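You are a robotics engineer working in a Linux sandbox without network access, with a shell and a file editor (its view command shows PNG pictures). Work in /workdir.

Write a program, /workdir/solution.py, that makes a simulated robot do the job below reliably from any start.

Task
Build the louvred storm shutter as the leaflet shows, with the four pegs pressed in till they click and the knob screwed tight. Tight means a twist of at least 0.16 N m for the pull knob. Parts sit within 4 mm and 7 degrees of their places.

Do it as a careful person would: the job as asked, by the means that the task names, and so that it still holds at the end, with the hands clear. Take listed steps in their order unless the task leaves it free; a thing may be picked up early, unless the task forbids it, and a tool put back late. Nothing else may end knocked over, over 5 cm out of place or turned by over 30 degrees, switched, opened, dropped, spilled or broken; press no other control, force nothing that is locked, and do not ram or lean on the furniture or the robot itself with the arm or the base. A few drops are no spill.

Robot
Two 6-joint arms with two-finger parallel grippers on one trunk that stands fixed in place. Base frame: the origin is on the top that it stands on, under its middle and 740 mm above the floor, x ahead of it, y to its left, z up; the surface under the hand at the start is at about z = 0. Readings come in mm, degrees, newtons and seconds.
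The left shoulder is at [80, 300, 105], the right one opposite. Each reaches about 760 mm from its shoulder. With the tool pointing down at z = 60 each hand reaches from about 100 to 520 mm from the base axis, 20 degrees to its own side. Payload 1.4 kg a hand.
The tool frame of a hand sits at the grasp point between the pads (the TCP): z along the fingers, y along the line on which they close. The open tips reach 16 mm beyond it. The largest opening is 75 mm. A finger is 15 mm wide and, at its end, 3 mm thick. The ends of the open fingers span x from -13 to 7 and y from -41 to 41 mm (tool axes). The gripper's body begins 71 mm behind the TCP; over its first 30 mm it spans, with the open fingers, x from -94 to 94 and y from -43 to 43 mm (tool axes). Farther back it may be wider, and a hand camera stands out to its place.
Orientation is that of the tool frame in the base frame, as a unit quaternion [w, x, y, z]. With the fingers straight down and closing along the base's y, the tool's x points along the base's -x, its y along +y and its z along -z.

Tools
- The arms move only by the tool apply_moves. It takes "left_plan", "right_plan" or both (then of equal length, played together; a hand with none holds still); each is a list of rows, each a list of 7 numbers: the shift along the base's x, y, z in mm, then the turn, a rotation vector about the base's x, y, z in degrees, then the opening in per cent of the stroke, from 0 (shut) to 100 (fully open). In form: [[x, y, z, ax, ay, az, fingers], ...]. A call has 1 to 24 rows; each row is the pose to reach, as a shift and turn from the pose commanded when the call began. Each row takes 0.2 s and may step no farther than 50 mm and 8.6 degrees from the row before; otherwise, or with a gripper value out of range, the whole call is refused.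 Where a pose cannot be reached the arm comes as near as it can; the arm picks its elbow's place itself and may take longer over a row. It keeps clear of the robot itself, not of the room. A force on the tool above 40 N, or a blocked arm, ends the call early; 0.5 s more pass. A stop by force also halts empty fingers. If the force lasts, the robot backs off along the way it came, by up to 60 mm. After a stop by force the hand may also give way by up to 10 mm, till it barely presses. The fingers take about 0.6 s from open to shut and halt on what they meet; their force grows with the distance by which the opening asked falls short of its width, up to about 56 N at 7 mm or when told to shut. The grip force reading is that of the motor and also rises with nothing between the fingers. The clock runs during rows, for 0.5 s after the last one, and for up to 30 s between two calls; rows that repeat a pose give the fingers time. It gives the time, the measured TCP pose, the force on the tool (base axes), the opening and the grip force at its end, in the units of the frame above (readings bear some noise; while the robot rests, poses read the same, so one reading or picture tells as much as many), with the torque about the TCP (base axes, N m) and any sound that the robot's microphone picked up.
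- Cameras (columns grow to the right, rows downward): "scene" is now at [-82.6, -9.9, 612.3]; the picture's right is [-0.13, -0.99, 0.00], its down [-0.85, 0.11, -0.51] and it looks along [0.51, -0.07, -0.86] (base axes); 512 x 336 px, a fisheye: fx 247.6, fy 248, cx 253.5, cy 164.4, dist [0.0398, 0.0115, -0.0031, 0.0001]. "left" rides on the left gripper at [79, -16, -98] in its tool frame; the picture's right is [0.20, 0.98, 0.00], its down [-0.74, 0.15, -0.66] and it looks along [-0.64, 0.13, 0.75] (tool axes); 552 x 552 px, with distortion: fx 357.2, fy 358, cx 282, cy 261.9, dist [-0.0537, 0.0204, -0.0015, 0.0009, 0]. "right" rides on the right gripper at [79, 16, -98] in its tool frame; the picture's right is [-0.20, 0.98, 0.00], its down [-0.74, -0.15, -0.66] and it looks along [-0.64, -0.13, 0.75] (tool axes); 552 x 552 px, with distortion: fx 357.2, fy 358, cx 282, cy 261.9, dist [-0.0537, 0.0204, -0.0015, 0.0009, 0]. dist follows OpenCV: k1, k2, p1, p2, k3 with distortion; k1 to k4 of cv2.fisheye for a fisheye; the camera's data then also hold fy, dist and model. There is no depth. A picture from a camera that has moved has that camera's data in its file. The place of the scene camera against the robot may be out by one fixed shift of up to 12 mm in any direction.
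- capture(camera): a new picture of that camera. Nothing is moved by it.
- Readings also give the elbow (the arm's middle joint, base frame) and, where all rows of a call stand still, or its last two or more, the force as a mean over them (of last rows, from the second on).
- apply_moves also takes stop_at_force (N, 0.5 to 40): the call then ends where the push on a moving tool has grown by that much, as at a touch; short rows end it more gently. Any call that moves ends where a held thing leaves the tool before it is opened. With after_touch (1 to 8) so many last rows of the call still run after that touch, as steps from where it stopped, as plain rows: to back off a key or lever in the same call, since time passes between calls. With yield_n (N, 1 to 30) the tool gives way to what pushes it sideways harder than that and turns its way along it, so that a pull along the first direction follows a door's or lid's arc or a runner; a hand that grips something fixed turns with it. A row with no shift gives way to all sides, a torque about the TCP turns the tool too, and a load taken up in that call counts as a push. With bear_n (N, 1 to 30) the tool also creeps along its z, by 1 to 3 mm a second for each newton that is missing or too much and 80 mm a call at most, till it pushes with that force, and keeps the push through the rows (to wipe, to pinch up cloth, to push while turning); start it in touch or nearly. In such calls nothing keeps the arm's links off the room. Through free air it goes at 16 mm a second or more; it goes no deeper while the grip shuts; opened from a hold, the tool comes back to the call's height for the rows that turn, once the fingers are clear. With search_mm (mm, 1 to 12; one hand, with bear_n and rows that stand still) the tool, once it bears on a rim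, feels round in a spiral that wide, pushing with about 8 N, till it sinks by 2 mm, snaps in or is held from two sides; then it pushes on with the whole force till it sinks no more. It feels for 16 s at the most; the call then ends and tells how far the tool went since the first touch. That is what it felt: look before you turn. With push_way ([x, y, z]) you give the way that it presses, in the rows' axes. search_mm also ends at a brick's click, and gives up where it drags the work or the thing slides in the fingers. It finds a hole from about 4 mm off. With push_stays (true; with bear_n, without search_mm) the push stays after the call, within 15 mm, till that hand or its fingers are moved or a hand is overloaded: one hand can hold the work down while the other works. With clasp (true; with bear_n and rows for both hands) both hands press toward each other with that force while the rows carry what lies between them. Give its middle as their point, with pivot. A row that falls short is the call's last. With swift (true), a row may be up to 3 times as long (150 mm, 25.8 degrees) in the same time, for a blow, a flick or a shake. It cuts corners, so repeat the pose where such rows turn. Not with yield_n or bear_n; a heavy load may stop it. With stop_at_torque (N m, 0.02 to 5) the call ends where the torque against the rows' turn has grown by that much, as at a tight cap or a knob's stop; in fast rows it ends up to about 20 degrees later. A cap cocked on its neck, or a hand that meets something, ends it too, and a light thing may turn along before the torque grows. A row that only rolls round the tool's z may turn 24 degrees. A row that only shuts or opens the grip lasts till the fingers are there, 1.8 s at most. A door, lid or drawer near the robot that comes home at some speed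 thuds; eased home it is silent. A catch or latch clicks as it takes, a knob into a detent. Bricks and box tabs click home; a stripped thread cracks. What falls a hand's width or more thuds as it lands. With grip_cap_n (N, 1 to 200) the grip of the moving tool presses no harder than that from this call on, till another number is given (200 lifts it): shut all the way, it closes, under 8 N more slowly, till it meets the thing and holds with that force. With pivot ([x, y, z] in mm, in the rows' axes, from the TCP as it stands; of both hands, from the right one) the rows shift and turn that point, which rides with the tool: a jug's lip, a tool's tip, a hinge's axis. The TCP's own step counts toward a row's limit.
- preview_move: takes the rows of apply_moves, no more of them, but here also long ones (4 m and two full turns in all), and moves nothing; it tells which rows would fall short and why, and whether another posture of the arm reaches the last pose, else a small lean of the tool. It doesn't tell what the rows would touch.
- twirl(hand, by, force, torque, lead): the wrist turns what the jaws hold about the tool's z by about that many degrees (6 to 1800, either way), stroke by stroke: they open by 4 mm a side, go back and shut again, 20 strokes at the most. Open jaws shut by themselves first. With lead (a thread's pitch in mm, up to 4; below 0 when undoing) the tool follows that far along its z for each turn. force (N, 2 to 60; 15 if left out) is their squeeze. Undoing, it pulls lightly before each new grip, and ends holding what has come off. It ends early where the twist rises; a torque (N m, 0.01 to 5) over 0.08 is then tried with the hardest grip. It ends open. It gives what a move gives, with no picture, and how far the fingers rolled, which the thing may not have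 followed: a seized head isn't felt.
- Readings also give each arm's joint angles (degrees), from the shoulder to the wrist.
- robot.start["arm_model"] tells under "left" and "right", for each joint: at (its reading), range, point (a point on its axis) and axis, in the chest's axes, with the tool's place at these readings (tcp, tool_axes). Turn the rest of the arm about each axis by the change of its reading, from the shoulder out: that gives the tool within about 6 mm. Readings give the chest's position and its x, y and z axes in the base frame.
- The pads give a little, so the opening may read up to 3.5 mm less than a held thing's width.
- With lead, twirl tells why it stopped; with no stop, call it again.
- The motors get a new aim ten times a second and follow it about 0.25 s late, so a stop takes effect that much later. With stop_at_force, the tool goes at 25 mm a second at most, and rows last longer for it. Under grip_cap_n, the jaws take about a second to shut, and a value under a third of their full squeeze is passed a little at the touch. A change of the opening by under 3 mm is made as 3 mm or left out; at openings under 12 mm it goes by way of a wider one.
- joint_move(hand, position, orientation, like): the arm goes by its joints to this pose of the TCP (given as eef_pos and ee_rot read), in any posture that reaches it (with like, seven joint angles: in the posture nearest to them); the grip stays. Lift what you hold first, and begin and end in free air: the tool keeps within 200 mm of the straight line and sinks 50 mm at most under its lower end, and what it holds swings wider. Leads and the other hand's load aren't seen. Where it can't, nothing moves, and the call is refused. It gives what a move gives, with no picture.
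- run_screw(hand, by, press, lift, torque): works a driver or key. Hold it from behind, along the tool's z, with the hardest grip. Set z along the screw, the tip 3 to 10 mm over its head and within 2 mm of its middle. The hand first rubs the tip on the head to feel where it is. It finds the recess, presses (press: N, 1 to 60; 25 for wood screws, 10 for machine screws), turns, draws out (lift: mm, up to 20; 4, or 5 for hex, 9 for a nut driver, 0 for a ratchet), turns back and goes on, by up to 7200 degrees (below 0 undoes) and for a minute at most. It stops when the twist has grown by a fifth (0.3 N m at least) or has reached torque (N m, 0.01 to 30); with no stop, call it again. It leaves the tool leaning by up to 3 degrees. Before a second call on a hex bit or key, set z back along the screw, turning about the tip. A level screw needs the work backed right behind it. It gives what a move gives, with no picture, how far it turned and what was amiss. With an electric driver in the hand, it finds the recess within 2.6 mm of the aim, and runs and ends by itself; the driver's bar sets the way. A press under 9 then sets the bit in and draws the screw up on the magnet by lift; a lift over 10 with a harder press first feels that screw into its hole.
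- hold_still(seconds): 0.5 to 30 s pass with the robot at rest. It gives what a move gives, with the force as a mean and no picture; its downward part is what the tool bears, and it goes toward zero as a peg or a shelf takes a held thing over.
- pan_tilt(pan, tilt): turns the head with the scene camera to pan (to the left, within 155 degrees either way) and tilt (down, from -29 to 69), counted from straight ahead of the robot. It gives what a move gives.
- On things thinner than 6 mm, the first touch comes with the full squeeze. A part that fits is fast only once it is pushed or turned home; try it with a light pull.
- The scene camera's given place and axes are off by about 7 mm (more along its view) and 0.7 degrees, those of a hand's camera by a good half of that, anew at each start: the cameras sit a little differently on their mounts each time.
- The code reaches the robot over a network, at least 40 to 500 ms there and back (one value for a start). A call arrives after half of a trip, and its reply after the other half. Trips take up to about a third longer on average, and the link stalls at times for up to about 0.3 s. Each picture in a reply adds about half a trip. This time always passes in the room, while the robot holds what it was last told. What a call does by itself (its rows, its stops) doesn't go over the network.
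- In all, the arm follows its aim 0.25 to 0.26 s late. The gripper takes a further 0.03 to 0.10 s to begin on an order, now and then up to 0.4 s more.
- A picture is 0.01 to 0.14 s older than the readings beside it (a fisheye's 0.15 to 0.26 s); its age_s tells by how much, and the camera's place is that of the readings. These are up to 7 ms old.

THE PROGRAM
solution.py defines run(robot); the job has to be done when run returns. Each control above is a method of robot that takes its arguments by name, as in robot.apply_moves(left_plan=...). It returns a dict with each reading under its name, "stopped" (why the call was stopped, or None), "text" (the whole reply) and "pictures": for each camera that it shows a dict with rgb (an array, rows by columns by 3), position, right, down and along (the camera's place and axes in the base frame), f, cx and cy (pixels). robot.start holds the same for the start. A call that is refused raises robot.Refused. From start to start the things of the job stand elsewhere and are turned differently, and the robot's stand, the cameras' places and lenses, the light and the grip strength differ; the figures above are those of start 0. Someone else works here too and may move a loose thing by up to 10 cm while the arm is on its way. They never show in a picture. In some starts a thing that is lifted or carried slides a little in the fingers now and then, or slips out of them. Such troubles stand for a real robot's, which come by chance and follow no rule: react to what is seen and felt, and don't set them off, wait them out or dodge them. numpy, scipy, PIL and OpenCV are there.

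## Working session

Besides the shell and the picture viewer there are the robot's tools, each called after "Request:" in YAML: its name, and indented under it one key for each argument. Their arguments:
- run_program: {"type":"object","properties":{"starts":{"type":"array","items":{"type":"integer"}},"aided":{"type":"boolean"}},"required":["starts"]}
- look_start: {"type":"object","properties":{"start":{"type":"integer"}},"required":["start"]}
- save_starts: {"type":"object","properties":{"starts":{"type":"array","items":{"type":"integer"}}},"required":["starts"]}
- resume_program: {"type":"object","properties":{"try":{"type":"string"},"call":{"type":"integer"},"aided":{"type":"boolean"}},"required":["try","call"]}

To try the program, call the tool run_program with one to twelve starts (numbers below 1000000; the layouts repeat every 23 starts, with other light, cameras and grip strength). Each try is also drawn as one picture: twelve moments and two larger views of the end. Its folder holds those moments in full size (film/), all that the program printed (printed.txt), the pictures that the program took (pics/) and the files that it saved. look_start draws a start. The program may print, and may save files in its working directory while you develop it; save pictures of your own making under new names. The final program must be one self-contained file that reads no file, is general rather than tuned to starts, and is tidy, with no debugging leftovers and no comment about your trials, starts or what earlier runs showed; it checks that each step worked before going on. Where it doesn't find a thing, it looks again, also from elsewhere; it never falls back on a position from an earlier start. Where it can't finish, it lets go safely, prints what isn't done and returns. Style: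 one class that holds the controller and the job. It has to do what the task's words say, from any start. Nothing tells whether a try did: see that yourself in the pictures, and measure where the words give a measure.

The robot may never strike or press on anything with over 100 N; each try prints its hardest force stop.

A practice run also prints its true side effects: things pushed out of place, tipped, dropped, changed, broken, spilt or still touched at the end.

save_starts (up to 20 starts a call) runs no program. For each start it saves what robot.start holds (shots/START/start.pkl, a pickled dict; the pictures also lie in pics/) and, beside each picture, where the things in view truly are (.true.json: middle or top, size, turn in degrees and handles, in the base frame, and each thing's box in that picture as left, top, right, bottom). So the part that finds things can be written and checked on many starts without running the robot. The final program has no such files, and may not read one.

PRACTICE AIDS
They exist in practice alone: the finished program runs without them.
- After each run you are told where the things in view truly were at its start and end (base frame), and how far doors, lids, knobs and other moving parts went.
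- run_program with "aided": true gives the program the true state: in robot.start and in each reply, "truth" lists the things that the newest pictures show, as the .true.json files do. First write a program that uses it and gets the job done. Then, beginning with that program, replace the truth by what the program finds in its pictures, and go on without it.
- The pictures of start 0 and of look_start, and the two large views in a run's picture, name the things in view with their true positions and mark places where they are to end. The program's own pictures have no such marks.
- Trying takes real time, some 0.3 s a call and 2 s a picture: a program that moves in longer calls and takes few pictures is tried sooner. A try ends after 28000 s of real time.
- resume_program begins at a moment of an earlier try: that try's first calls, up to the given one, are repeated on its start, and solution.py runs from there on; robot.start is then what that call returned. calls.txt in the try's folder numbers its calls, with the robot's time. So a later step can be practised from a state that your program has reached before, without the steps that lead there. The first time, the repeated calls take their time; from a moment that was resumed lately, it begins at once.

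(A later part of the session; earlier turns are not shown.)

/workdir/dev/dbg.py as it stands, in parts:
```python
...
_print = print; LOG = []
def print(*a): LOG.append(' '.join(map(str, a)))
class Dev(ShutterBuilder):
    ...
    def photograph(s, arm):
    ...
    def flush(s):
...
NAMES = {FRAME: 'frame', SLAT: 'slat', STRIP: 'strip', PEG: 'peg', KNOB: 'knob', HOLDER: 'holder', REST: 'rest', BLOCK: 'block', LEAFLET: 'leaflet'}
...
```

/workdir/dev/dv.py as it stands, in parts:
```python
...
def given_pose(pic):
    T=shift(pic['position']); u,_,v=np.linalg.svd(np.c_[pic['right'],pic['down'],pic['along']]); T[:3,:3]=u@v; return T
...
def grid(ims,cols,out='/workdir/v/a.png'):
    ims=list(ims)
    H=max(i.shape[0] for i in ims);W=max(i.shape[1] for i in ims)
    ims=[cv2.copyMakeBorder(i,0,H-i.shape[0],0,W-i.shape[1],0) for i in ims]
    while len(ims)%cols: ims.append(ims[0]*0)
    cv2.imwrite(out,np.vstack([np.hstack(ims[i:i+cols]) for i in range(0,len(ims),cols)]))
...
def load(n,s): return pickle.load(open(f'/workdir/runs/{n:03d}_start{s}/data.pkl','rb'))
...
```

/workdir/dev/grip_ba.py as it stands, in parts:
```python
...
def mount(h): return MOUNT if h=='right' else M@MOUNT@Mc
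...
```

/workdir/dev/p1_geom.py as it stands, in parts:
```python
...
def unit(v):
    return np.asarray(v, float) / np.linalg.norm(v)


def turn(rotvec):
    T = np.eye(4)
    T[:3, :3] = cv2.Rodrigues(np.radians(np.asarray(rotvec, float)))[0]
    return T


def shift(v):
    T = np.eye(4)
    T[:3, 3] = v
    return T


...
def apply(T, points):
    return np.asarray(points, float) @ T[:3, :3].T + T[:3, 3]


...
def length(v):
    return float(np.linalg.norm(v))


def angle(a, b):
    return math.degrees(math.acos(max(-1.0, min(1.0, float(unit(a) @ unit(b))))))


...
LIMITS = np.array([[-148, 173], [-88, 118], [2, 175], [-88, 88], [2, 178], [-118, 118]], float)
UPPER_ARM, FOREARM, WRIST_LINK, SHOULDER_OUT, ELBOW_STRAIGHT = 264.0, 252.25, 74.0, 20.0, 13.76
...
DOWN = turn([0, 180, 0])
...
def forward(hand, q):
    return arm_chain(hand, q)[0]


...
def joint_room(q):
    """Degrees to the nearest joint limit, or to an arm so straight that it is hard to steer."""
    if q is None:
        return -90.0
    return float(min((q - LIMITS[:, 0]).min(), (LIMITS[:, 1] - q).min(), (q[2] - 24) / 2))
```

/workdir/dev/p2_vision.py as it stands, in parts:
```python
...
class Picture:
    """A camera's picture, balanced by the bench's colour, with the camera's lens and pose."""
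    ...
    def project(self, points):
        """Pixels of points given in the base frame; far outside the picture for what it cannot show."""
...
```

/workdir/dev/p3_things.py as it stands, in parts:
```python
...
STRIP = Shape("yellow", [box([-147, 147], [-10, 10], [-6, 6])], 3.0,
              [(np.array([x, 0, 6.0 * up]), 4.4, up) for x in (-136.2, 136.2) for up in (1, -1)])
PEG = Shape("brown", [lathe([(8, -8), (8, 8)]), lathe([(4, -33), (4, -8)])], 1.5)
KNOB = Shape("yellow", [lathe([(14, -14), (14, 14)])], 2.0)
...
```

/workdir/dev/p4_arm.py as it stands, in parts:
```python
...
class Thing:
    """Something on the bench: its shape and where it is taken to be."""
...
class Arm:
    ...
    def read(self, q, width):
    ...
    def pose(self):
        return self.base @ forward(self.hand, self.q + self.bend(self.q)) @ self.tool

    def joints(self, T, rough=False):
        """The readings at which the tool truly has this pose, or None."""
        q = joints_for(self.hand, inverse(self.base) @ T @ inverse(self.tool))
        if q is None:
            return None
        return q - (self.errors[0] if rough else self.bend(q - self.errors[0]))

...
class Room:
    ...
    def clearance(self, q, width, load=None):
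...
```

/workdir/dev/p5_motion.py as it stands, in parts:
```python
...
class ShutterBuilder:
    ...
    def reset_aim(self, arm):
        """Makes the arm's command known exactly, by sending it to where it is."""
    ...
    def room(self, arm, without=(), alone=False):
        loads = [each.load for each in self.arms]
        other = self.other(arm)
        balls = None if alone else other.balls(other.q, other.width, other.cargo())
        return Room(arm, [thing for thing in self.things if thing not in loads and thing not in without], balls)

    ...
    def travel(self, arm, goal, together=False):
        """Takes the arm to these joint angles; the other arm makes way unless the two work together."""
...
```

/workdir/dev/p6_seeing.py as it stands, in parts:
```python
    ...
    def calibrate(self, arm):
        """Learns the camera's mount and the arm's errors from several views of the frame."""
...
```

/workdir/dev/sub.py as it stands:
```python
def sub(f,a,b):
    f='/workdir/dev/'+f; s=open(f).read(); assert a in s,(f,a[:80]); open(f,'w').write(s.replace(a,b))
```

```bash
cd /workdir/dev; cat p5_motion.py p6_seeing.py
```

```text
# ---------------------------------------------------------------- the controller and the job

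class Setback(Exception):
    """A step did not work out; the job takes stock and has another go."""


class Seat:
    """Where a part belongs: its equivalent poses there, and the shift by which it would be lifted out."""

    def __init__(self, name, shape, poses, away):
        self.name, self.shape, self.poses, self.away = name, shape, poses, away
        self.part = None


class ShutterBuilder:
    """Finds the parts, moves the arms and builds the shutter."""

    def __init__(self, robot):
        self.robot, self.random = robot, np.random.default_rng(0)
        self.arms = [Arm(hand) for hand in HANDS]
        self.things = [Thing(TRUNK, np.eye(4))]
        self.frame, self.balances, self.grippers = None, {}, {}
        self.take_readings(robot.start)

    # ------------------------------------------------------------ moving

    def take_readings(self, reply):
        for arm in self.arms:
            arm.read(np.delete(reply[arm.hand + "_joint angles"], 2), reply[arm.hand + "_width"])
        return reply

    def other(self, arm):
        return self.arms[arm is self.arms[0]]

    def reset_aim(self, arm):
        """Makes the arm's command known exactly, by sending it to where it is."""
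        arm.aim = forward(arm.hand, arm.q + arm.lag(arm.q, np.zeros(6)))
        x, y, z, w = Rotation.from_matrix(arm.aim[:3, :3]).as_quat().tolist()
        try:
            self.take_readings(self.robot.joint_move(hand=arm.hand, position=arm.aim[:3, 3].tolist(),
                                                     orientation=[w, x, y, z], like=np.insert(arm.q, 2, 0).tolist()))
            arm.aim_known = True
        except self.robot.Refused:
            pass

    def play(self, arm, aims, **options):
        """Commands these joint angles, one set a row, and gives the last reply."""
        poses = [forward(arm.hand, q) for q in aims]
        while poses:
            steps = [gap(arm.aim, T) for T in poses[:24]]
            steps = list(itertools.takewhile(lambda step: length(step[3:]) < 110, steps))
            rows = [[*step.tolist(), arm.opening / 0.75] for step in steps]
            reply = self.take_readings(self.robot.apply_moves(**{arm.hand + "_plan": rows}, **options))
            arm.aim, poses = poses[len(rows) - 1], poses[len(rows):]
            if reply["stopped"] or "out of reach" in reply["text"]:
                arm.aim, arm.aim_known = forward(arm.hand, arm.q), False
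                arm.barred.append(arm.q)
                raise Setback(f"the {arm.hand} arm was stopped: {reply['stopped'] or 'out of reach'}")
        return reply

    def sweep(self, arm, aims, pace=1.0, **options):
        """Eases the command along these joint angles; at pace 1 the rows are as long as they may be."""
        aims = [joints_for(arm.hand, arm.aim), *aims]
        fine = np.vstack([aims[0]] + [np.linspace(a, b, int(np.abs(b - a).max() / 2) + 2)[1:]
                                      for a, b in zip(aims, aims[1:])])
        poses = [forward(arm.hand, q) for q in fine]
        sizes = [max(length(step[:3]) / 44, length(step[3:]) / 7) for step in map(gap, poses, poses[1:])]
        progress = np.cumsum([0, *np.maximum(sizes, np.abs(np.diff(fine, axis=0)).max(1) / 9) + 1e-6])
        t = np.linspace(0, 1, math.ceil(1.5 * progress[-1] / pace) + 1)[1:]
        at = progress[-1] * np.append(t * t * (3 - 2 * t), 1)
        return self.play(arm, np.column_stack([np.interp(at, progress, column) for column in fine.T]), **options)

    def follow(self, arm, path, pace=1.0, free=True):
        """Takes the joints through the path, each one commanded ahead by its friction."""
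        aims, last = [], arm.q
        lead = joints_for(arm.hand, arm.aim) - arm.q
        for q in path:
            moving = np.abs(q - last) > 0.07
            arm.way = np.where(moving, np.sign(q - last), arm.way)
            lead, last = np.where(moving, arm.lag(q, arm.way), lead), np.where(moving, q, last)
            aims.append(last + lead)
        reply = self.sweep(arm, aims, pace)
        if free:
            arm.learn_lag(path[-1], moving)
        return reply

    def glide(self, arm, goal, pace=0.3, free=True):
        """Takes the tool along a straight line."""
        start = arm.pose()
        step = gap(start, goal)
        count = math.ceil(max(length(step[:3]) / 4, length(step[3:]) / 1.5, 1))
        path = [arm.joints(nudged(start, step * (n + 1) / count)) for n in range(count)]
        if min(map(joint_room, path)) < min(1.0, joint_room(arm.q) - 1):
            raise Setback(f"the {arm.hand} arm cannot reach")
        return self.follow(arm, path, pace, free)

    def settle(self, arm, goal, tolerance=0.8):
        """Brings the tool to within so many millimetres of the goal; a degree counts as three of them."""
        for _ in range(6):
            step = gap(arm.pose(), goal)
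            if max(length(step[:3]), 3 * length(step[3:])) < tolerance:
                return True
            self.glide(arm, goal, 0.5)
        return False

    def grip(self, arm, opening, **options):
        """Sets the fingers' opening (mm), with the joints' commands slack so that the arm stays put."""
        arm.opening = opening
        self.play(arm, [arm.q + arm.lag(arm.q, np.zeros(6))] * 4, **options)

    # ------------------------------------------------------------ finding ways

    def room(self, arm, without=(), alone=False):
        loads = [each.load for each in self.arms]
        other = self.other(arm)
        balls = None if alone else other.balls(other.q, other.width, other.cargo())
        return Room(arm, [thing for thing in self.things if thing not in loads and thing not in without], balls)

    def route(self, arm, goal, room):
        """Joint angles that lead to the goal well clear of everything, or None."""
        width, load, ends = arm.opening if not arm.load else arm.width, arm.cargo(), (arm.q, goal)
        tight = [(forward(arm.hand, q)[:3, 3], room.clearance(q, width, load)) for q in ends]
        weights = np.array([1.0, 1.0, 0.8, 0.45, 0.4, 0.3])

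        def clear(a, b):
            for q in np.linspace(a, b, int(np.abs((b - a) * weights).sum() / 2.5) + 2)[1:]:
                place = forward(arm.hand, q)[:3, 3]
                eased = [(length(place - end), end[2], clearance) for end, clearance in tight]
                if place[2] < min(110, *(z + 0.3 * far - 6 for far, z, _ in eased)):
                    return False
                if room.clearance(q, width, load) < min(30, *(gap + 0.15 * far - 4 for far, _, gap in eased)):
                    return False
            return True

        nodes = [*ends] + [q - np.array(lift) for q in ends
                           for lift in ([0, 7, 0, 0, 0, 0], [0, 18, 0, -8, 0, 0], [0, 35, -8, -20, 0, 0])]
        nodes += [np.array([q[0], -40, 115, 65, 90, roll]) for q in ends for roll in (arm.q[5], goal[5])]
        for _ in range(30):
            nodes.append(arm.q + (goal - arm.q) * self.random.uniform(size=6)
                         + self.random.normal([0, -20, 0, 0, 0, 0], [15, 15, 20, 20, 20, 20]))
        nodes = np.array(nodes[:2] + [q for q in nodes[2:] if joint_room(q) > 4])
        costs, known = cdist(nodes * weights, nodes * weights) + 3, set()
        for _ in range(250):
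            before = dijkstra(costs, indices=0, return_predecessors=True)[1]
            if before[1] < 0:
                break
            path = [1]
            while path[0]:
                path.insert(0, before[path[0]])
            for a, b in zip(path, path[1:]):
                if (a, b) not in known and not clear(nodes[a], nodes[b]):
                    costs[a, b] = costs[b, a] = 0
                    break
                known.add((a, b))
            else:
                return nodes[path[1:]]
        return None

    def travel(self, arm, goal, together=False):
        """Takes the arm to these joint angles; the other arm makes way unless the two work together."""
        if joint_room(goal) < 1:
            raise Setback(f"the {arm.hand} arm cannot reach")
        if not together:
            self.make_way(arm, goal)
        path = self.route(arm, goal, self.room(arm))
        if path is None:
            self.park(self.other(arm), [arm.q, goal]) if not together else None
            path = self.route(arm, goal, self.room(arm))
        if path is None:
            raise Setback(f"the {arm.hand} arm finds no free way")
        self.follow(arm, path, free=arm.aim_known)
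        if not arm.aim_known:
            self.reset_aim(arm)

    def apart(self, arm, postures, other_q):
        """The least distance between the arm in these postures and the other arm in that one."""
        other = self.other(arm)
        mine = np.vstack([arm.balls(q, arm.width, arm.cargo()) for q in postures])
        theirs = other.balls(other_q, other.width, other.cargo())
        return (cdist(mine[:, :3], theirs[:, :3]) - mine[:, 3:] - theirs[:, 3]).min()

    def make_way(self, arm, goal):
        if self.apart(arm, [goal], self.other(arm).q) < 80:
            self.park(self.other(arm), [arm.q, goal])

    def park(self, arm, postures=()):
        """Folds the arm up, out of the way of the other one in these postures."""
        for azimuth in (0, -35, -70, 35):
            goal = np.array([azimuth, -40, 115, 65, 90, 0.0])
            if not len(postures) or self.apart(self.other(arm), postures, goal) > 80:
                path = self.route(arm, goal, self.room(arm))
                if path is not None:
                    self.follow(arm, path)
                    return

    def effort(self, arm, room, T, aways, width):
        """How awkward it is to work at the tool pose T and to leave by these shifts; inf where it cannot be done."""
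        postures = []
        for away in (np.zeros(3), *aways):
            postures.append(arm.joints(shift(away) @ T, rough=True))
            if joint_room(postures[-1]) < 5:
                return math.inf
        clearance = min(room.clearance(q, width) for q in postures)
        if clearance < 0:
            return math.inf
        barred = sum(6 * math.exp(-length(postures[0] - q) / 20) for q in arm.barred)
        return 15 / min(map(joint_room, postures)) + 2 / (1 + clearance) + barred

    # ------------------------------------------------------------ seeing with the hands' cameras

    def gripper(self, arm):
        key = arm.hand, round(arm.width)
        if key not in self.grippers:
            self.grippers[key] = Shape("dark", gripper_solids(*key), 2.0)
        return self.grippers[key]

    def photograph(self, arm):
        data = self.robot.capture(camera=arm.hand)["pictures"][arm.hand]
        picture = Picture(data, arm.pose() @ arm.mount, self.balances.get(arm.hand))
        self.balances[arm.hand] = picture.balance
        return picture

    def find_mount(self, arm, picture):
        """Places the camera on its gripper by the fingers' outline, the camera's place being the better known."""
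        mount = picture.pose = nominal_mount(arm.hand)
        lever = carried(-mount[:3, 3])
        doubt = lever @ spread(mount, 4, 0.3) @ lever.T
        starts = np.vstack([np.zeros(3), 6 * np.eye(3), -6 * np.eye(3)])
        fits = [picture.fit(self.gripper(arm), np.eye(4), doubt, reach=30, start=shift(s)) for s in starts]
        best = max(fits, key=lambda fit: fit.count)
        best = picture.fit(self.gripper(arm), np.eye(4), doubt, reach=6, start=best.pose)
        arm.mount = inverse(best.pose) @ mount
        picture.pose = arm.pose() @ arm.mount
        return best.count > 80

    def screens(self, picture, thing):
        """The shapes and poses of whatever may hide a part of the thing."""
        eye, near = picture.pose[:3, 3], []
        sight = unit(thing.pose[:3, 3] - eye)
        for each in self.things[1:]:
            to = each.pose[:3, 3] - eye
            if each is not thing and length(cross(to, sight)) < each.shape.radius + thing.shape.radius:
                near.append((each.shape, each.pose))
        return near + [(self.gripper(arm), arm.pose()) for arm in self.arms]

    def measure(self, arm, picture, thing, doubt, share=0.55):
        """Fits the thing in a hand's picture, and divides the correction between it and the arm's errors.

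        doubt is the covariance of the thing's own pose. Gives the fit, or None if the thing is not there.
        """
        slopes = arm.slopes(thing.pose[:3, 3]) * (thing is not arm.load)
        total = slopes @ arm.doubt @ slopes.T + doubt
        others = self.screens(picture, thing)
        sizes, ways = np.linalg.eigh(total * np.outer(*[[1, 1, 1] + [thing.shape.radius / 80] * 3] * 2))
        pixels = math.sqrt(sizes[-1]) * picture.K[0, 0] / length(thing.pose[:3, 3] - picture.pose[:3, 3])
        reach = min(max(2.5 * pixels, 7.0), 30.0)
        fit = picture.fit(thing.shape, thing.pose, total, others, reach)
        for _ in range(min(int(pixels / 1.5), 16)):
            if fit.share > 0.8 and fit.count > thing.shape.enough:
                break
            start = nudged(thing.pose, self.random.multivariate_normal(np.zeros(6), total))
            fit = max(fit, picture.fit(thing.shape, thing.pose, total, others, reach, start), key=Fit.worth)
        if fit.share < share or fit.count < thing.shape.enough:
            return None
        seen = inverse(picture.pose) @ fit.pose
        for _ in range(2):
            pull = np.linalg.solve(total, gap(thing.pose, picture.pose @ seen))
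            if thing is not self.frame:
                thing.pose = nudged(thing.pose, doubt @ pull)
            for each in self.arms:
                if each.load is thing:
                    each.hold = inverse(each.pose()) @ thing.pose
            arm.correct(-arm.doubt @ slopes.T @ pull)
            picture.pose = arm.pose() @ arm.mount
        gain = fit.evidence @ np.linalg.inv(np.eye(6) + total @ fit.evidence)
        arm.doubt -= arm.doubt @ slopes.T @ gain @ slopes @ arm.doubt
        arm.doubt = (arm.doubt + arm.doubt.T) / 2
        return fit

    def see_frame(self, arm, picture):
        return self.measure(arm, picture, self.frame, spread(self.frame.pose, 0.15, 0.04))

    def see_load(self, arm, picture):
        """Measures how the load sits in the fingers, between whose pads it can slide and turn."""
        T = arm.pose()
        lever = carried(arm.load.pose[:3, 3] - apply(T, PAD))
        for loose in (1, 4):
            doubt = lever @ spread(T, [2 * loose, 0.3, 2 * loose], [0.6, 2 * loose, 0.4]) @ lever.T
            if self.measure(arm, picture, arm.load, doubt):
                return
        raise Setback(f"the {arm.hand} hand has lost its part")

    def viewpoint(self, arm, point, distance, avoid=()):
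        """Joint angles from which the hand's camera sees the point past the fingers, or None."""
        room, options = self.room(arm, alone=True), []
        bearing = heading(point - arm_base(arm.hand))
        for tilt, swing, roll, far in itertools.product((10, 25, 40, 55, 70), range(-90, 91, 30), (-60, 0, 60),
                                                        (1.0, 1.3, 1.7)):
            T = shift(point) @ turn(Z * (bearing + swing)) @ turn(Y * -tilt) @ DOWN @ turn(Z * roll)
            T = T @ shift([0, 0, -distance * far]) @ turn(Y * 20) @ shift(-arm.mount[:3, 3])
            q = arm.joints(T, rough=True)
            if joint_room(q) > 8:
                sameness = sum(3 * math.exp(-length(q - used) / 50) for used in avoid)
                options.append((4 * far + tilt / 30 + length(q - arm.q) / 150 + sameness, len(options), q))
        return next((q for _, _, q in sorted(options) if room.clearance(q, arm.width, arm.cargo()) > 40), None)

    def calibrate(self, arm):
        """Learns the camera's mount and the arm's errors from several views of the frame."""
        used, good, mounted = [], 0, False
        for distance in (300, 230, 260, 200, 330, 280, 240):
            goal = self.viewpoint(arm, self.frame.pose[:3, 3] + 25 * Z, distance, used)
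            if goal is None:
                continue
            used.append(goal)
            self.travel(arm, goal)
            picture = self.photograph(arm)
            mounted = mounted or self.find_mount(arm, picture)
            good += mounted and self.see_frame(arm, picture) is not None
            if good == 3:
                return
        raise Setback(f"the {arm.hand} camera does not make out the frame")
```

```bash
cd /workdir/dev; cat p7_job.py dbg.py x9.py mk.sh dv.py ds.py sub.py
```

```text
    # ------------------------------------------------------------ taking parts

    def placing(self, arm, hold, seat, width, room):
        """The easiest pose at the seat for a part that the arm holds so: (effort, pose)."""
        efforts = [self.effort(arm, room, shift(seat.away * 0.1) @ T @ inverse(hold), [seat.away * 0.9], width + 4)
                   for T in seat.poses]
        return min(efforts), seat.poses[int(np.argmin(efforts))]

    def choose_grasp(self, part, seat, arms):
        """The best arm and grasp for the part as it lies, those that also reach the seat first."""
        options = []
        for arm in arms:
            room, later = self.room(arm, [part], alone=True), self.room(arm, [part], alone=True)
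            for cost, grasp, width in slat_grasps():
                T = part.pose @ grasp
                cost += self.effort(arm, room, T, [-60 * T[:3, 2], 60 * Z], width + 18)
                if cost < math.inf:
                    cost += min(self.placing(arm, inverse(grasp), seat, width, later)[0], 4)
                    options.append((cost, len(options), arm, grasp, width))
        if not options:
            raise Setback("no hand can take the part")
        return min(options)[2:]

    def close_on(self, arm, part, width):
        """Shuts the fingers on the part, which comes to lie flat between the pads."""
        self.grip(arm, 0)
        if not width - 4.5 < arm.width < width + 2:
            self.grip(arm, width + 18)
            raise Setback(f"the {arm.hand} hand closed to {arm.width:.1f} mm on a part of {width:.0f} mm")
        hold = inverse(arm.pose()) @ part.pose
        normal = max(np.vstack([hold[:3, :3].T, -hold[:3, :3].T]), key=lambda axis: axis[1])
        hold = shift(PAD) @ turn(np.degrees(cross(normal, Y))) @ shift(-PAD) @ hold
        hold[1, 3] = 0
        arm.load, arm.hold = part, hold
        arm.carry()

    def let_go(self, arm, opening):
        arm.load = None
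        self.grip(arm, opening)

    def pick(self, part, seat):
        arm, grasp, width = self.choose_grasp(part, seat, self.arms)
        arm.opening = width + 18
        for standoff, loose in ((70, 1), (30, 0.25)):
            goal = part.pose @ grasp @ shift(-standoff * Z)
            if loose == 1:
                self.travel(arm, arm.joints(goal))
            else:
                self.glide(arm, goal, 0.6)
            level = pose_of(np.zeros(3), part.pose[:3, 0], Z)
            if not self.measure(arm, self.photograph(arm), part, spread(level, [4 * loose, 4 * loose, 0.7], [1, 0.5, 3 * loose])):
                raise Setback("the part is not where it was")
        self.glide(arm, part.pose @ grasp)
        self.settle(arm, part.pose @ grasp, 1.2)
        self.close_on(arm, part, width)
        self.glide(arm, shift(60 * Z) @ arm.pose(), free=False)
        return arm

    def meeting(self, giver, taker, seat):
        """Where the giver's tool is to offer its part, and the taker's grasp."""
        part, room = giver.load, self.room(taker, alone=True)
        grasps = [(cost + self.placing(taker, inverse(grasp), seat, width, room)[0], grasp, width)
                  for cost, grasp, width in slat_grasps()]
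        grasps = [each for each in grasps if each[0] < math.inf]
        random, options = np.random.default_rng(1), []
        for _ in range(300):
            place = random.uniform([220, -110, 150], [400, 110, 230])
            swing, tilt, roll = random.uniform([20, 20, -120], [140, 100, 120])
            offer = shift(place) @ turn(Z * -SIDE[giver.hand] * swing) @ turn(Y * -tilt) @ DOWN @ turn(Z * roll)
            postures = [giver.joints(offer @ shift(-back * Z), rough=True) for back in (0, 50)]
            if min(map(joint_room, postures)) < 10:
                continue
            for cost, grasp, width in grasps:
                postures[2:] = [taker.joints(offer @ giver.hold @ grasp @ shift(-back * Z), rough=True) for back in (0, 60)]
                slack = min(map(joint_room, postures))
                if slack > 10:
                    options.append((cost + 30 / slack, len(options), offer, grasp, width, postures[0], postures[2]))
        things = [thing for thing in self.things if thing is not part]
        for _, _, offer, grasp, width, given, taken in sorted(options):
            if (Room(giver, things).clearance(given, giver.width, giver.cargo()) > 35
                    and Room(taker, things).clearance(taken, width + 24) > 35
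                    and Room(taker, things, giver.balls(given, giver.width + 20)).clearance(taken, width + 24) > 8):
                return offer, grasp, width
        raise Setback("the hands find no place to meet")

    def hand_over(self, giver, seat):
        taker, part = self.other(giver), giver.load
        offer, grasp, width = self.meeting(giver, taker, seat)
        self.travel(giver, giver.joints(offer))
        self.grip(giver, 0)
        self.see_load(giver, self.photograph(giver))
        taker.opening = width + 24
        self.travel(taker, taker.joints(part.pose @ grasp @ shift(-60 * Z)), together=True)
        for loose in (1, 0.3):
            if not self.measure(taker, self.photograph(taker), part, spread(part.pose, 4 * loose, 1.5 * loose)):
                raise Setback("the offered part is not seen")
            self.glide(taker, part.pose @ grasp @ shift(-25 * Z * (loose == 1)), 0.5)
        self.settle(taker, part.pose @ grasp, 1.2)
        self.close_on(taker, part, width)
        self.let_go(giver, width + 20)
        self.glide(giver, giver.pose() @ shift(-50 * Z), 0.6)
        return taker

    # ------------------------------------------------------------ the slats

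    def line_up(self, arm, goal, tolerance):
        """Brings the load to the goal by eye."""
        for _ in range(5):
            picture = self.photograph(arm)
            self.see_load(arm, picture)
            seen = self.see_frame(arm, picture)
            miss = np.linalg.norm(apply(arm.load.pose, arm.load.shape.corners) - apply(goal, arm.load.shape.corners), axis=1).max()
            print('  miss', round(miss, 1), gap(arm.load.pose, goal))
            self.settle(arm, goal @ inverse(arm.hold))
            if seen and miss < tolerance:
                return
        raise Setback("the part does not line up")

    def insert_slat(self, arm, seat):
        slat, up = arm.load, unit(seat.away)
        goal = self.placing(arm, arm.hold, seat, 6, self.room(arm, alone=True))[1]
        self.travel(arm, arm.joints(shift(up * 85) @ goal @ inverse(arm.hold)))
        self.line_up(arm, shift(up * 64) @ goal, 4)
        for depth in (34, 5):
            self.glide(arm, shift(up * depth) @ goal @ inverse(arm.hold), 0.25, free=False)
            print('  at', depth, gap(slat.pose, shift(up * depth) @ goal))
        self.let_go(arm, 16)
        slat.pose = goal
        self.glide(arm, shift(up * 50) @ arm.pose(), 0.5)
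        picture = self.photograph(arm)
        self.see_frame(arm, picture)
        self.measure(arm, picture, slat, spread(goal, [1.5, 0.7, 4], [1, 1, 0.3]))
        print('  seated', gap(goal, slat.pose))
        seat.part = slat

    def fit_slat(self, seat):
        slat = min((t for t in self.things if t.shape is SLAT and not any(s.part is t for s in self.seats)), key=lambda t: t.pose[1, 3])
        arm = self.pick(slat, seat)
        if self.placing(arm, arm.hold, seat, 6, self.room(arm, alone=True))[0] == math.inf:
            arm = self.hand_over(arm, seat)
        self.insert_slat(arm, seat)

    def build(self):
        for arm in self.arms:
            self.reset_aim(arm)
        self.survey()
        F = self.frame.pose
        flips = [turn(axis * 180) for axis in (0 * X, X, Y, Z)]
        lean = turn(X * SLOT_LEAN)
        self.seats = [Seat(f"slat {n + 1}", SLAT, [F @ shift([0, 102 - SLOT_PITCH * n, 23.9]) @ lean @ flip for flip in flips],
                           85 * (F @ lean)[:3, 2]) for n in range(7)]
        for arm in self.arms:
            self.calibrate(arm)
        for seat in self.seats:
            print(seat.name)
            self.fit_slat(seat)


# ======== development only
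import pickle, time, traceback, os
np.set_printoptions(precision=2, suppress=True, linewidth=170)
_print = print; LOG = []
def print(*a): LOG.append(' '.join(map(str, a)))
class Dev(ShutterBuilder):
    n = 0; t = 0; truth = {}; store = []; texts = []; moves = []
    def take_readings(s, reply):
        s.t = reply['t']; s.last = reply; s.texts.append(reply['text'])
        return super().take_readings(reply)
    def photograph(s, arm):
        s.flush()
        data = s.robot.capture(camera=arm.hand)
        s.seen = data.get('truth', [])
        data = data['pictures'][arm.hand]
        p = Picture(data, arm.pose() @ arm.mount, s.balances.get(arm.hand)); s.balances[arm.hand] = p.balance
        s.n += 1; p.fits = []; p.tag = f'{s.n} {arm.hand[0]} t{s.t:.0f}'; s.pic = p
        s.store.append(dict(n=s.n, hand=arm.hand, data=data, pose=p.pose, balance=p.balance, width=arm.width, tool=arm.pose(), q=arm.q, meas=[]))
        return p
    def play(s, arm, aims, **o):
        q0 = arm.q
        try: return super().play(arm, aims, **o)
        finally:
            extra = [l for l in s.last['text'].split('\n') if not l.startswith(('t:', 'left_', 'right_', 'chest', 'head')) and 'joints allow' not in l]
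            s.moves.append(f"t{s.t:.1f} {arm.hand[0]} rows{len(aims)} q{arm.q.round(1)} lead{(aims[-1] - arm.q).round(1)} p{arm.pose()[:3, 3].round(1)} F{s.last[arm.hand + '_wrist_force']} w{arm.width} {' '.join(extra)}")
            if extra: print('   TEXT', s.t, extra)
    def flush(s):
        p = getattr(s, 'pic', None)
        if p is None: return
        im = np.clip(p.rgb[..., ::-1] * 1.2, 0, 255).astype(np.uint8).copy()
        for f in p.fits:
            if hasattr(f, 'marks'):
                for x, g in zip(f.marks[0], f.marks[2]):
                    cv2.circle(im, tuple(np.round(np.clip(x, -999, 999) * 8).astype(int).tolist()), 8, (0, 255, 0) if g else (0, 0, 255), -1, cv2.LINE_AA, 3)
        if not p.fisheye: im = im[::-1, ::-1].copy()
        cv2.putText(im, p.tag, (5, 24), 0, .9, (0, 255, 255), 2)
        cv2.imwrite(f'd{s.n:03d}.jpg', im); s.pic = None
    def measure(s, arm, picture, thing, doubt, **kw):
        g = thing.pose.copy(); c0 = picture.pose.copy(); t0 = time.process_time(); real = picture.fit; fits = []
        def spy(*a, **k): fits.append(real(*a, **k)); return fits[-1]
        picture.fit = spy; f = super().measure(arm, picture, thing, doubt, **kw); del picture.fit
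        b = f or max(fits, key=Fit.worth); picture.fits.append(b); name = NAMES.get(thing.shape, '?')
        s.store[-1]['meas'].append(dict(name=name, guess=g, doubt=doubt, cam=c0, fit=b.pose, ok=f is not None, count=b.count, share=b.share))
        print(f'   #{s.n} {arm.hand[0]} {name}{"*" if thing is arm.load else ""} {"ok" if f else "NO"} n{b.count} {b.share:.2f} x{len(fits)} d', gap(g, b.pose).round(1), f'{time.process_time() - t0:.1f}s')
        return f
    def settle(s, arm, goal, *a, **k):
        t = s.t; e = gap(arm.pose(), goal); ok = super().settle(arm, goal, *a, **k)
        if VERBOSE: print(f'   settle {arm.hand[0]} {ok} {s.t - t:.0f}s', e.round(1), '->', gap(arm.pose(), goal).round(1))
        return ok
    def route(s, arm, goal, room):
        t0 = time.process_time(); p = super().route(arm, goal, room)
        if VERBOSE or p is None: print(f'   route {arm.hand[0]} t{s.t:.0f}', goal.round(), None if p is None else len(p), f'{time.process_time() - t0:.1f}s')
        return p
    def true_survey(s):
        seen = {}
        for arm in s.arms: s.follow(arm, [np.array([0, -40, 115, 65, 90, 0.])])
        for az in (0, 60):
            if az:
                for arm in s.arms: s.follow(arm, [np.array([az * (1 if arm.hand == 'right' else -1), -40, 115, 65, 90, 0.])])
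            for pan in (45, 0, -45):
                s.robot.pan_tilt(pan=pan, tilt=55)
                for t in s.robot.capture(camera='scene')['truth']: seen[t['name'], tuple(np.round(np.array(t['centre']) / 3))] = t
        s.robot.pan_tilt(pan=5, tilt=60)
        for t in seen.values():
            c, yaw, name = np.array(t['centre'], float), t['yaw'], t['name']
            T = shift(c) @ turn(Z * (yaw + 90)); flat = shift(-c[2] * Z) @ T
            if name == 'shutter frame': s.frame = Thing(FRAME, flat); s.things.append(s.frame)
            elif name == 'louvre slat': s.things.append(Thing(SLAT, T))
            elif name == 'slat holder': s.things.append(Thing(HOLDER, flat))
            elif name == 'bead rest': s.things.append(Thing(REST, flat))
            elif name == 'peg block': s.things.append(Thing(BLOCK, flat))
            elif name == 'leaflet': s.things.append(Thing(LEAFLET, flat))
            elif name == 'cover strip': s.things.append(Thing(STRIP, shift(c) @ turn(Z * yaw)))
            elif name == 'pull knob': s.things.append(Thing(KNOB, T))
    survey = true_survey
NAMES = {FRAME: 'frame', SLAT: 'slat', STRIP: 'strip', PEG: 'peg', KNOB: 'knob', HOLDER: 'holder', REST: 'rest', BLOCK: 'block', LEAFLET: 'leaflet'}
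VERBOSE = True
def run(robot):
    d = Dev(robot)
    try: d.build()
    except Exception: print(traceback.format_exc()[-900:])
    d.flush(); print('END t', d.t); open('log.txt', 'w').write('\n'.join(LOG) + '\n'); _print('\n'.join(l for l in LOG if not l.startswith('  '))[-350:])
    open('moves.txt', 'w').write('\n'.join(d.moves)); open('texts.txt', 'w').write('\n\n'.join(d.texts))
    pickle.dump(d.store, open('store.pkl', 'wb'))
def run(robot):
    d = Dev(robot); out = []
    for arm in d.arms:
        d.reset_aim(arm); d.follow(arm, [arm.q - [0, 25, 0, 0, 0, 0], np.array([0, -50, 62, 48, 90, 0.])])
    for pan in (40, 0, -40):
        robot.pan_tilt(pan=pan, tilt=55); robot.hold_still(seconds=0.5); r = robot.capture(camera='scene'); out.append((r['pictures']['scene'], r['truth']))
    pickle.dump((out, [a.q for a in d.arms]), open('survey.pkl', 'wb'))
    for arm in d.arms: d.follow(arm, [np.array([0, -50, 62, -30, 90, 0.])])
    robot.pan_tilt(pan=150, tilt=-20)
cd /workdir/dev; cat p1_geom.py p2_vision.py p3_things.py p4_arm.py p5_motion.py p6_seeing.py p7_job.py dbg.py $@ > ../solution.py; python -c "
import sys; sys.path.insert(0,'/workdir'); import solution"
import pickle,glob,json,os,sys,time
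exec(open('/workdir/dev/p1_geom.py').read()); exec(open('/workdir/dev/p2_vision.py').read())
np.set_printoptions(precision=2,suppress=True,linewidth=170)
def given_pose(pic):
    T=shift(pic['position']); u,_,v=np.linalg.svd(np.c_[pic['right'],pic['down'],pic['along']]); T[:3,:3]=u@v; return T
def read_pose(r,h):
    q=r[h+'_ee_rot']; T=shift(r[h+'_eef_pos']); T[:3,:3]=Rotation.from_quat([*q[1:],q[0]]).as_matrix(); return T
def shots(n): return pickle.load(open(glob.glob(f'/workdir/runs/{n:03d}_*/data.pkl')[0],'rb'))['shots']
def start(s): return pickle.load(open(f'/workdir/shots/{s}/start.pkl','rb'))
def draw(pic,fits,k=1,text='',gain=1.2):
    im=cv2.resize(np.clip(pic.rgb[...,::-1]*gain,0,255).astype(np.uint8),None,fx=k,fy=k,interpolation=cv2.INTER_CUBIC)
    for f in fits:
        if not hasattr(f,'marks'): continue
        for p,g in zip(f.marks[0],f.marks[2]):
            cv2.circle(im,tuple(np.round(((p+.5)*k-.5)*8).astype(int).tolist()),8 if k>1 else 6,(0,255,0) if g else (0,0,255),-1,cv2.LINE_AA,3)
    if not pic.fisheye: im=im[::-1,::-1].copy()
    cv2.putText(im,text,(5,20),0,.6,(0,255,255),2); return im
def grid(ims,cols,out='/workdir/v/a.png'):
    ims=list(ims)
    H=max(i.shape[0] for i in ims);W=max(i.shape[1] for i in ims)
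    ims=[cv2.copyMakeBorder(i,0,H-i.shape[0],0,W-i.shape[1],0) for i in ims]
    while len(ims)%cols: ims.append(ims[0]*0)
    cv2.imwrite(out,np.vstack([np.hstack(ims[i:i+cols]) for i in range(0,len(ims),cols)]))
exec(open('/workdir/dev/p3_things.py').read())
def trusting(T,mm,d): return spread(T,mm,d)
def load(n,s): return pickle.load(open(f'/workdir/runs/{n:03d}_start{s}/data.pkl','rb'))
def calib(h,data,w):
    m=nominal_mount(h); pic=Picture(data,m); G=Shape('dark',gripper_solids(h,w),2.0)
    c=m[:3,3]; A=np.eye(6); A[:3,3:]=np.radians(np.cross(np.eye(3),c)).T; tr=np.linalg.inv(A.T@np.diag([1/4**2]*3+[1/.3**2]*3)@A)
    f=max((pic.fit(G,shift(d),tr,reach=30) for d in np.vstack([np.zeros(3),6*np.eye(3),-6*np.eye(3)])),key=lambda f:f.count)
    f=pic.fit(G,f.pose,tr,reach=6)
    return inverse(f.pose)@m,f
exec(open('/workdir/dev/p4_arm.py').read())
import sys,glob,cv2,numpy as np
# ds.py RUN[_startS] n1,n2,.. cols scale
run=glob.glob(f'/workdir/runs/*{sys.argv[1]}*')[0]
ns=[]
for a in sys.argv[2].split(','):
    a=[int(x) for x in a.split('-')]; ns+=range(a[0],a[-1]+1)
k=float(sys.argv[4]) if len(sys.argv)>4 else .6; cols=int(sys.argv[3]) if len(sys.argv)>3 else 3
ims=[cv2.resize(cv2.imread(f'{run}/d{n:03d}.jpg'),None,fx=k,fy=k,interpolation=cv2.INTER_AREA) for n in ns]
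H=max(i.shape[0] for i in ims);W=max(i.shape[1] for i in ims)
ims=[cv2.copyMakeBorder(i,0,H-i.shape[0],0,W-i.shape[1],0) for i in ims]
while len(ims)%cols: ims.append(ims[0]*0)
cv2.imwrite('/workdir/v/a.png',np.vstack([np.hstack(ims[i:i+cols]) for i in range(0,len(ims),cols)]))
def sub(f,a,b):
    f='/workdir/dev/'+f; s=open(f).read(); assert a in s,(f,a[:80]); open(f,'w').write(s.replace(a,b))
```

View /workdir/start0/pics/000_scene.png

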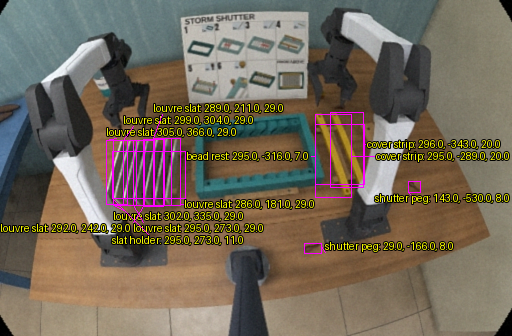

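```bash
cd /workdir; ls runs | tr '\n' ' '; ls runs/016_start23 runs/016_start24; cat runs/016_start24/calls.txt | cut -c1-400; ls shots | tr '\n' ' '; cat dev/truth.py dev/t6.py dev/t7.py; python -c "
import json; d=json.load(open('/workdir/shots/0/pics/'+[f for f in __import__('os').listdir('/workdir/shots/0/pics') if 'scene' in f and 'true' in f][0])); 
for t in d if isinstance(d,list) else d['things']: print(t)"
```

```text
003_start10 004_start13 005_start22 006_start13 006_start20 007_start20 008_start10 009_start12 009_start7 010_start12 010_start7 011_start1 011_start22 011_start8 012_start20 013_start20 014_start20 015_start13 016_start23 016_start24 016_start25 016_start26 016_start27 016_start28 016_start29 016_start30 016_start31 016_start32 016_start33 016_start34 017_start35 017_start36 017_start37 017_start38 017_start39 017_start40 017_start41 017_start42 017_start43 017_start44 017_start45 runs/016_start23:
calls.txt
film
film.png
pics
printed.txt
solution.py
survey.pkl

runs/016_start24:
calls.txt
film
film.png
pics
printed.txt
solution.py
1 1.0 s joint_move
2 5.8 s apply_moves
0 1 10 11 12 13 14 15 16 17 18 19 2 20 21 22 3 4 5 6 7 8 9 import json,glob
def truth(s):
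    seen={}
    for f in sorted(glob.glob(f'/workdir/shots/{s%23}/pics/*.true.json')):
        for t in json.load(open(f))['things']: seen[(t['name'],tuple(t['centre']))]=t
    return list(seen.values())
if __name__=='__main__':
    rows=[]
    for s in range(23):
        T=truth(s); g=lambda n:[t for t in T if t['name']==n]
        f=lambda t:'(%d,%d)'%tuple(t['centre'][:2])
        fr=(g('shutter frame') or [dict(centre=[0,999])])[0]
        rows.append((fr['centre'][1],f"{s:2d} F{f(fr)} H{' '.join(f(t)+str(int(t['yaw'])) for t in g('slat holder'))} S {' '.join(f(t)+'%d/%d'%(t['yaw'],t['tilt']) for t in g('cover strip'))} P {' '.join(f(t)+str(int(t['yaw'])) for t in g('shutter peg'))} K {' '.join(f(t) for t in g('pull knob'))}"))
    for r in sorted(rows): print(r[1])
from dv import *
xs=np.arange(900,-200,-3.);ys=np.arange(1100,-1300,-3.)
P=np.stack([*np.meshgrid(xs,ys,indexing='ij'),np.zeros((len(xs),len(ys)))],-1)
def top(d):
    p=Picture(d,given_pose(d)); px=p.project(P); im=p.sample(p.rgb,px); im[~p.shows(px)]=0; return im
ims=[]
for s in (8,1):
    S=load(11,s)['shots']; a=[top(x['pic']) for x in S[:3]]
    im=np.where((P[...,1:2]>250),a[0],np.where(P[...,1:2]>-300,a[1],a[2]))
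    im=np.clip(im[...,::-1]*1.3,0,255).astype(np.uint8).copy()
    for y in range(-1200,1100,200): cv2.putText(im,str(y),(int((1100-y)/3)-15,12),0,.4,(0,255,255),1); cv2.line(im,(int((1100-y)/3),14),(int((1100-y)/3),22),(0,255,255))
    for x in range(0,900,200): cv2.putText(im,str(x),(0,int((900-x)/3)+4),0,.4,(0,255,255),1)
    ims.append(im)
grid(ims,1)
from dv import *
a=Arm('right'); a.errors*=0
xs=np.arange(0,700,20.);ys=np.arange(-900,300,20.)
P=np.stack([*np.meshgrid(xs,ys,indexing='ij'),np.full((len(xs),len(ys)),8.)],-1).reshape(-1,3)
eye=np.array([-83,-10,612.]); D=P-eye; D/=np.linalg.norm(D,axis=1,keepdims=True)
room=Room(a,[Thing(TRUNK,np.eye(4))])
def shadow(q):
    b=a.balls(q,75); c=b[:,:3]-eye; t=D@c.T; return (((c**2).sum(1)-t*t<(b[:,3])**2)&(t>0)).any(1),b
rng=np.random.default_rng(0); res=[]
for i in range(5000):
    q=np.array([rng.uniform(-40,40),rng.uniform(-82,-30),rng.uniform(40,160),rng.uniform(-80,80),90,0]).round()
    s,b=shadow(q)
    if (b[:,1]-b[:,3]).min()<-440 or room.clearance(q,75)<20: continue
    res.append((s.sum(),(b[:,0]-b[:,3]).min().round(),(b[:,2]+b[:,3]).max().round(),q))
for lim in (-150,-200,-250,-300):
    for r in sorted([r for r in res if r[1]>lim],key=lambda r:r[0])[:3]: print(lim,r)
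for q in ([0,-70,90,20,90,0],[0,-60,80,20,90,0],[0,-40,115,65,90,0]):
    s,b=shadow(np.array(q,float)); print(q,s.sum(),(b[:,0]-b[:,3]).min().round(),forward('right',np.array(q,float))[:3,3], P[s].min(0),P[s].max(0))
{'name': 'louvre slat', 'centre': [305.0, 366.0, 29.0], 'size': [6.0, 197.0, 41.0], 'yaw': -96.0, 'tilt': 0, 'foot_top_z': [8.0, 49.0], 'box': [106, 140, 127, 204]}
{'name': 'louvre slat', 'centre': [302.0, 335.0, 29.0], 'size': [6.0, 197.0, 41.0], 'yaw': -96.0, 'tilt': 0, 'foot_top_z': [8.0, 49.0], 'box': [113, 140, 136, 205]}
{'name': 'louvre slat', 'centre': [299.0, 304.0, 29.0], 'size': [6.0, 197.0, 41.0], 'yaw': -96.0, 'tilt': 0, 'foot_top_z': [8.0, 49.0], 'box': [123, 140, 144, 205]}
{'name': 'louvre slat', 'centre': [295.0, 273.0, 29.0], 'size': [6.0, 197.0, 41.0], 'yaw': -96.0, 'tilt': 0, 'foot_top_z': [8.0, 49.0], 'box': [133, 140, 154, 205]}
{'name': 'louvre slat', 'centre': [292.0, 242.0, 29.0], 'size': [6.0, 197.0, 41.0], 'yaw': -96.0, 'tilt': 0, 'foot_top_z': [8.0, 49.0], 'box': [143, 139, 163, 206]}
{'name': 'louvre slat', 'centre': [289.0, 211.0, 29.0], 'size': [6.0, 197.0, 41.0], 'yaw': -96.0, 'tilt': 0, 'foot_top_z': [8.0, 49.0], 'box': [153, 138, 171, 205]}
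{'name': 'louvre slat', 'centre': [286.0, 181.0, 29.0], 'size': [6.0, 197.0, 41.0], 'yaw': -96.0, 'tilt': 0, 'foot_top_z': [8.0, 49.0], 'box': [164, 138, 180, 205]}
{'name': 'cover strip', 'centre': [295.0, -289.0, 20.0], 'size': [294.0, 20.0, 12.0], 'yaw': 1.0, 'tilt': 0, 'foot_top_z': [14.0, 26.0], 'box': [315, 114, 351, 197]}
{'name': 'cover strip', 'centre': [296.0, -343.0, 20.0], 'size': [294.0, 20.0, 12.0], 'yaw': 1.0, 'tilt': 0, 'foot_top_z': [14.0, 26.0], 'box': [330, 112, 363, 187]}
{'name': 'shutter peg', 'centre': [480.0, -382.0, 8.0], 'size': [16.0, 16.0, 41.0], 'yaw': 97.0, 'tilt': 90, 'foot_top_z': [0.0, 16.0]}
{'name': 'shutter peg', 'centre': [29.0, -166.0, 8.0], 'size': [16.0, 16.0, 41.0], 'yaw': -167.0, 'tilt': 90, 'foot_top_z': [-2.0, 18.0], 'box': [304, 243, 321, 253]}
{'name': 'shutter peg', 'centre': [143.0, -530.0, 8.0], 'size': [16.0, 16.0, 41.0], 'yaw': 126.0, 'tilt': 90, 'foot_top_z': [-2.0, 18.0], 'box': [408, 181, 420, 192]}
{'name': 'shutter peg', 'centre': [502.0, -162.0, 8.0], 'size': [16.0, 16.0, 41.0], 'yaw': 72.0, 'tilt': 90, 'foot_top_z': [-2.0, 18.0]}
{'name': 'pull knob', 'centre': [543.0, -330.0, 14.0], 'size': [28.0, 28.0, 28.0], 'yaw': -124.0, 'tilt': 0, 'foot_top_z': [0.0, 28.0]}
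{'name': 'slat holder', 'centre': [295.0, 273.0, 11.0], 'size': [222.0, 140.0, 22.0], 'yaw': -96.0, 'tilt': 0, 'foot_top_z': [0.0, 22.0], 'box': [112, 151, 185, 198]}
{'name': 'bead rest', 'centre': [295.0, -316.0, 7.0], 'size': [100.0, 196.0, 14.0], 'yaw': -89.0, 'tilt': 0, 'foot_top_z': [0.0, 14.0], 'box': [315, 124, 364, 184]}
```

```bash
cd /workdir/dev; cat > t8.py <<'E'
from dv import *
ims=[]
for f in sorted(glob.glob('/workdir/runs/01[67]_*/survey.pkl')):
    s=int(f.split('start')[1].split('/')[0]); out,qs=pickle.load(open(f,'rb'))
    seen={}
    for d,tr in out:
        for t in tr:
            if t['name'] in('shutter peg','pull knob'): seen[tuple(np.round(np.array(t['centre'])/4))]=t
    row=[]
    for t in sorted(seen.values(),key=lambda t:t['name']):
        best=None
        for d,tr in out:
            p=Picture(d,given_pose(d)); px=p.project(np.array([t['centre']],float))[0]
            k=np.abs(px-p.size/2).sum()
            if best is None or k<best[0]: best=(k,d,px)
        im=cv2.getRectSubPix(best[1]['rgb'],(32,32),tuple(map(float,best[2])))
        row.append(cv2.resize(np.clip(im[...,::-1]*1.3,0,255).astype(np.uint8),None,fx=2.5,fy=2.5,interpolation=cv2.INTER_CUBIC))
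    while len(row)<5: row.append(row[0]*0)
    im=np.hstack(row[:5]); cv2.putText(im,str(s%23),(2,12),0,.45,(0,255,255),1); ims.append(im)
    print(s%23,len(seen),[ (t['name'][-4:],t['centre'][:2],int(np.hypot(t['centre'][0]-60,t['centre'][1]+300))) for t in seen.values() if np.hypot(t['centre'][0]-60,t['centre'][1]+300)>520 or np.hypot(t['centre'][0]-60,t['centre'][1]+300)<170])
grid(ims,3)
E
python t8.py
```

```text
0 5 [(' peg', [29.0, -166.0], 137)]
2 5 [(' peg', [460.0, -650.0], 531), (' peg', [318.0, -773.0], 538)]
3 5 [(' peg', [110.0, -451.0], 159), ('knob', [433.0, -683.0], 534)]
4 5 [(' peg', [412.0, -743.0], 565), (' peg', [558.0, -669.0], 619)]
5 5 [(' peg', [383.0, -742.0], 547), ('knob', [537.0, -730.0], 642)]
6 5 [(' peg', [504.0, -623.0], 549), ('knob', [642.0, -637.0], 672), (' peg', [91.0, -436.0], 139)]
7 5 [(' peg', [549.0, -534.0], 542)]
10 5 [(' peg', [175.0, -244.0], 127), (' peg', [474.0, 116.0], 586), ('knob', [655.0, -6.0], 663)]
12 5 [(' peg', [48.0, -143.0], 157)]
14 5 [(' peg', [562.0, -463.0], 527), (' peg', [447.0, -655.0], 525), (' peg', [426.0, -762.0], 589)]
15 5 []
16 5 []
17 5 []
20 5 [(' peg', [610.0, -149.0], 570), (' peg', [103.0, -433.0], 139)]
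22 5 [(' peg', [602.0, -311.0], 542), ('knob', [614.0, -411.0], 565)]
```

View /workdir/v/a.png

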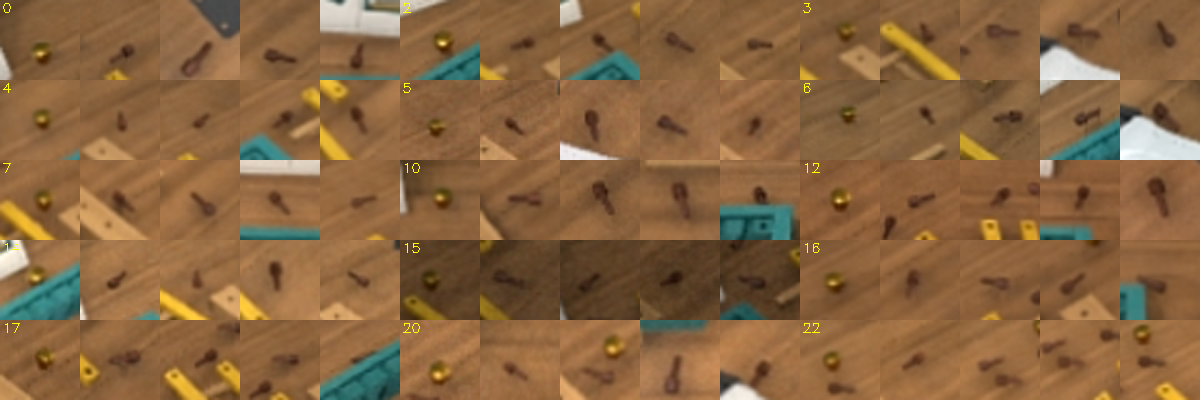

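```bash
cd /workdir/dev; python - <<'E'
from sub import sub
sub('p1_geom.py','''    """Degrees to the nearest joint limit, or to an arm so straight that it is hard to steer."""
    if q is None:
        return -90.0
    return float(min((q - LIMITS[:, 0]).min(), (LIMITS[:, 1] - q).min(), (q[2] - 24) / 2))''','''    """Degrees to the nearest joint limit, or to an arm so straight or so folded that it is hard to steer."""
    if q is None:
        return -90.0
    leans = np.radians(np.cumsum(q[1:4]) - [0, ELBOW_STRAIGHT, 0])
    wrist_out = SHOULDER_OUT + np.sin(leans) @ [UPPER_ARM, FOREARM, WRIST_LINK]
    return float(min((q - LIMITS[:, 0]).min(), (LIMITS[:, 1] - q).min(), (q[2] - 24) / 2, (wrist_out - 45) / 3))''')
sub('p5_motion.py','''                place = forward(arm.hand, q)[:3, 3]
''','''                place = forward(arm.hand, q)[:3, 3]
                if joint_room(q) < min(4, joint_room(a), joint_room(b)) - 0.5:
                    return False
''')
sub('dbg.py','''            elif name == 'pull knob': s.things.append(Thing(KNOB, T))''','''            elif name == 'pull knob': s.things.append(Thing(KNOB, T))
            elif name == 'shutter peg': s.things.append(Thing(PEG, shift(c) @ turn(Z * yaw) @ turn(Y * 90)))
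        s.truth = list(seen.values()); pickle.dump(s.truth, open('truth.pkl', 'wb'))''')
E
cat > x10.py <<'E'
def run(robot):
    d = Dev(robot)
    try:
        for arm in d.arms: d.reset_aim(arm)
        d.survey(); arm = d.arms[1]; d.calibrate(arm)
        near = lambda sh: sorted((t for t in d.things if t.shape is sh), key=lambda t: abs(length(t.pose[:2, 3] - [60, -300]) - 330))
        for t, off in ((near(KNOB)[0], 0), (near(PEG)[0], 0), (near(PEG)[1], 0), (near(STRIP)[0], 130)):
            P = apply(t.pose, [off, 0, 0]); room = d.room(arm, alone=True); used = []
            for n in range(5):
                opts = []
                for tilt, swing, roll in itertools.product((0, 20, 35, 50), range(-180, 180, 30), (-90, -45, 0, 45, 90)):
                    T = shift(P) @ turn(Z * swing) @ turn(Y * -tilt) @ DOWN @ turn(Z * roll) @ shift([10, 0, -45])
                    q = arm.joints(T, rough=True)
                    if joint_room(q) > 8:
                        v = unit(apply(T, arm.mount[:3, 3]) - P)
                        opts.append((-min([angle(v, u) for u in used] + [90]) + v[2] * 10, len(opts), q, v))
                for _, _, q, v in sorted(opts):
                    if room.clearance(q, 75) > 12: break
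                used.append(v); d.travel(arm, q); p = d.photograph(arm); d.store[-1]['target'] = (NAMES[t.shape], t.pose, P)
    except Exception: print(traceback.format_exc()[-900:])
    d.flush(); open('log.txt', 'w').write('\n'.join(LOG) + '\n'); pickle.dump(d.store, open('store.pkl', 'wb')); _print(LOG[-1][-300:])
E
sh mk.sh x10.py; python -c "
exec(open('p1_geom.py').read()); print(joint_room(np.array([0,-40,115,65,90,0.])), joint_room(np.array([0,-50,62,48,90,0.])))"
```

```text
23.0 -56.965732779757246
```

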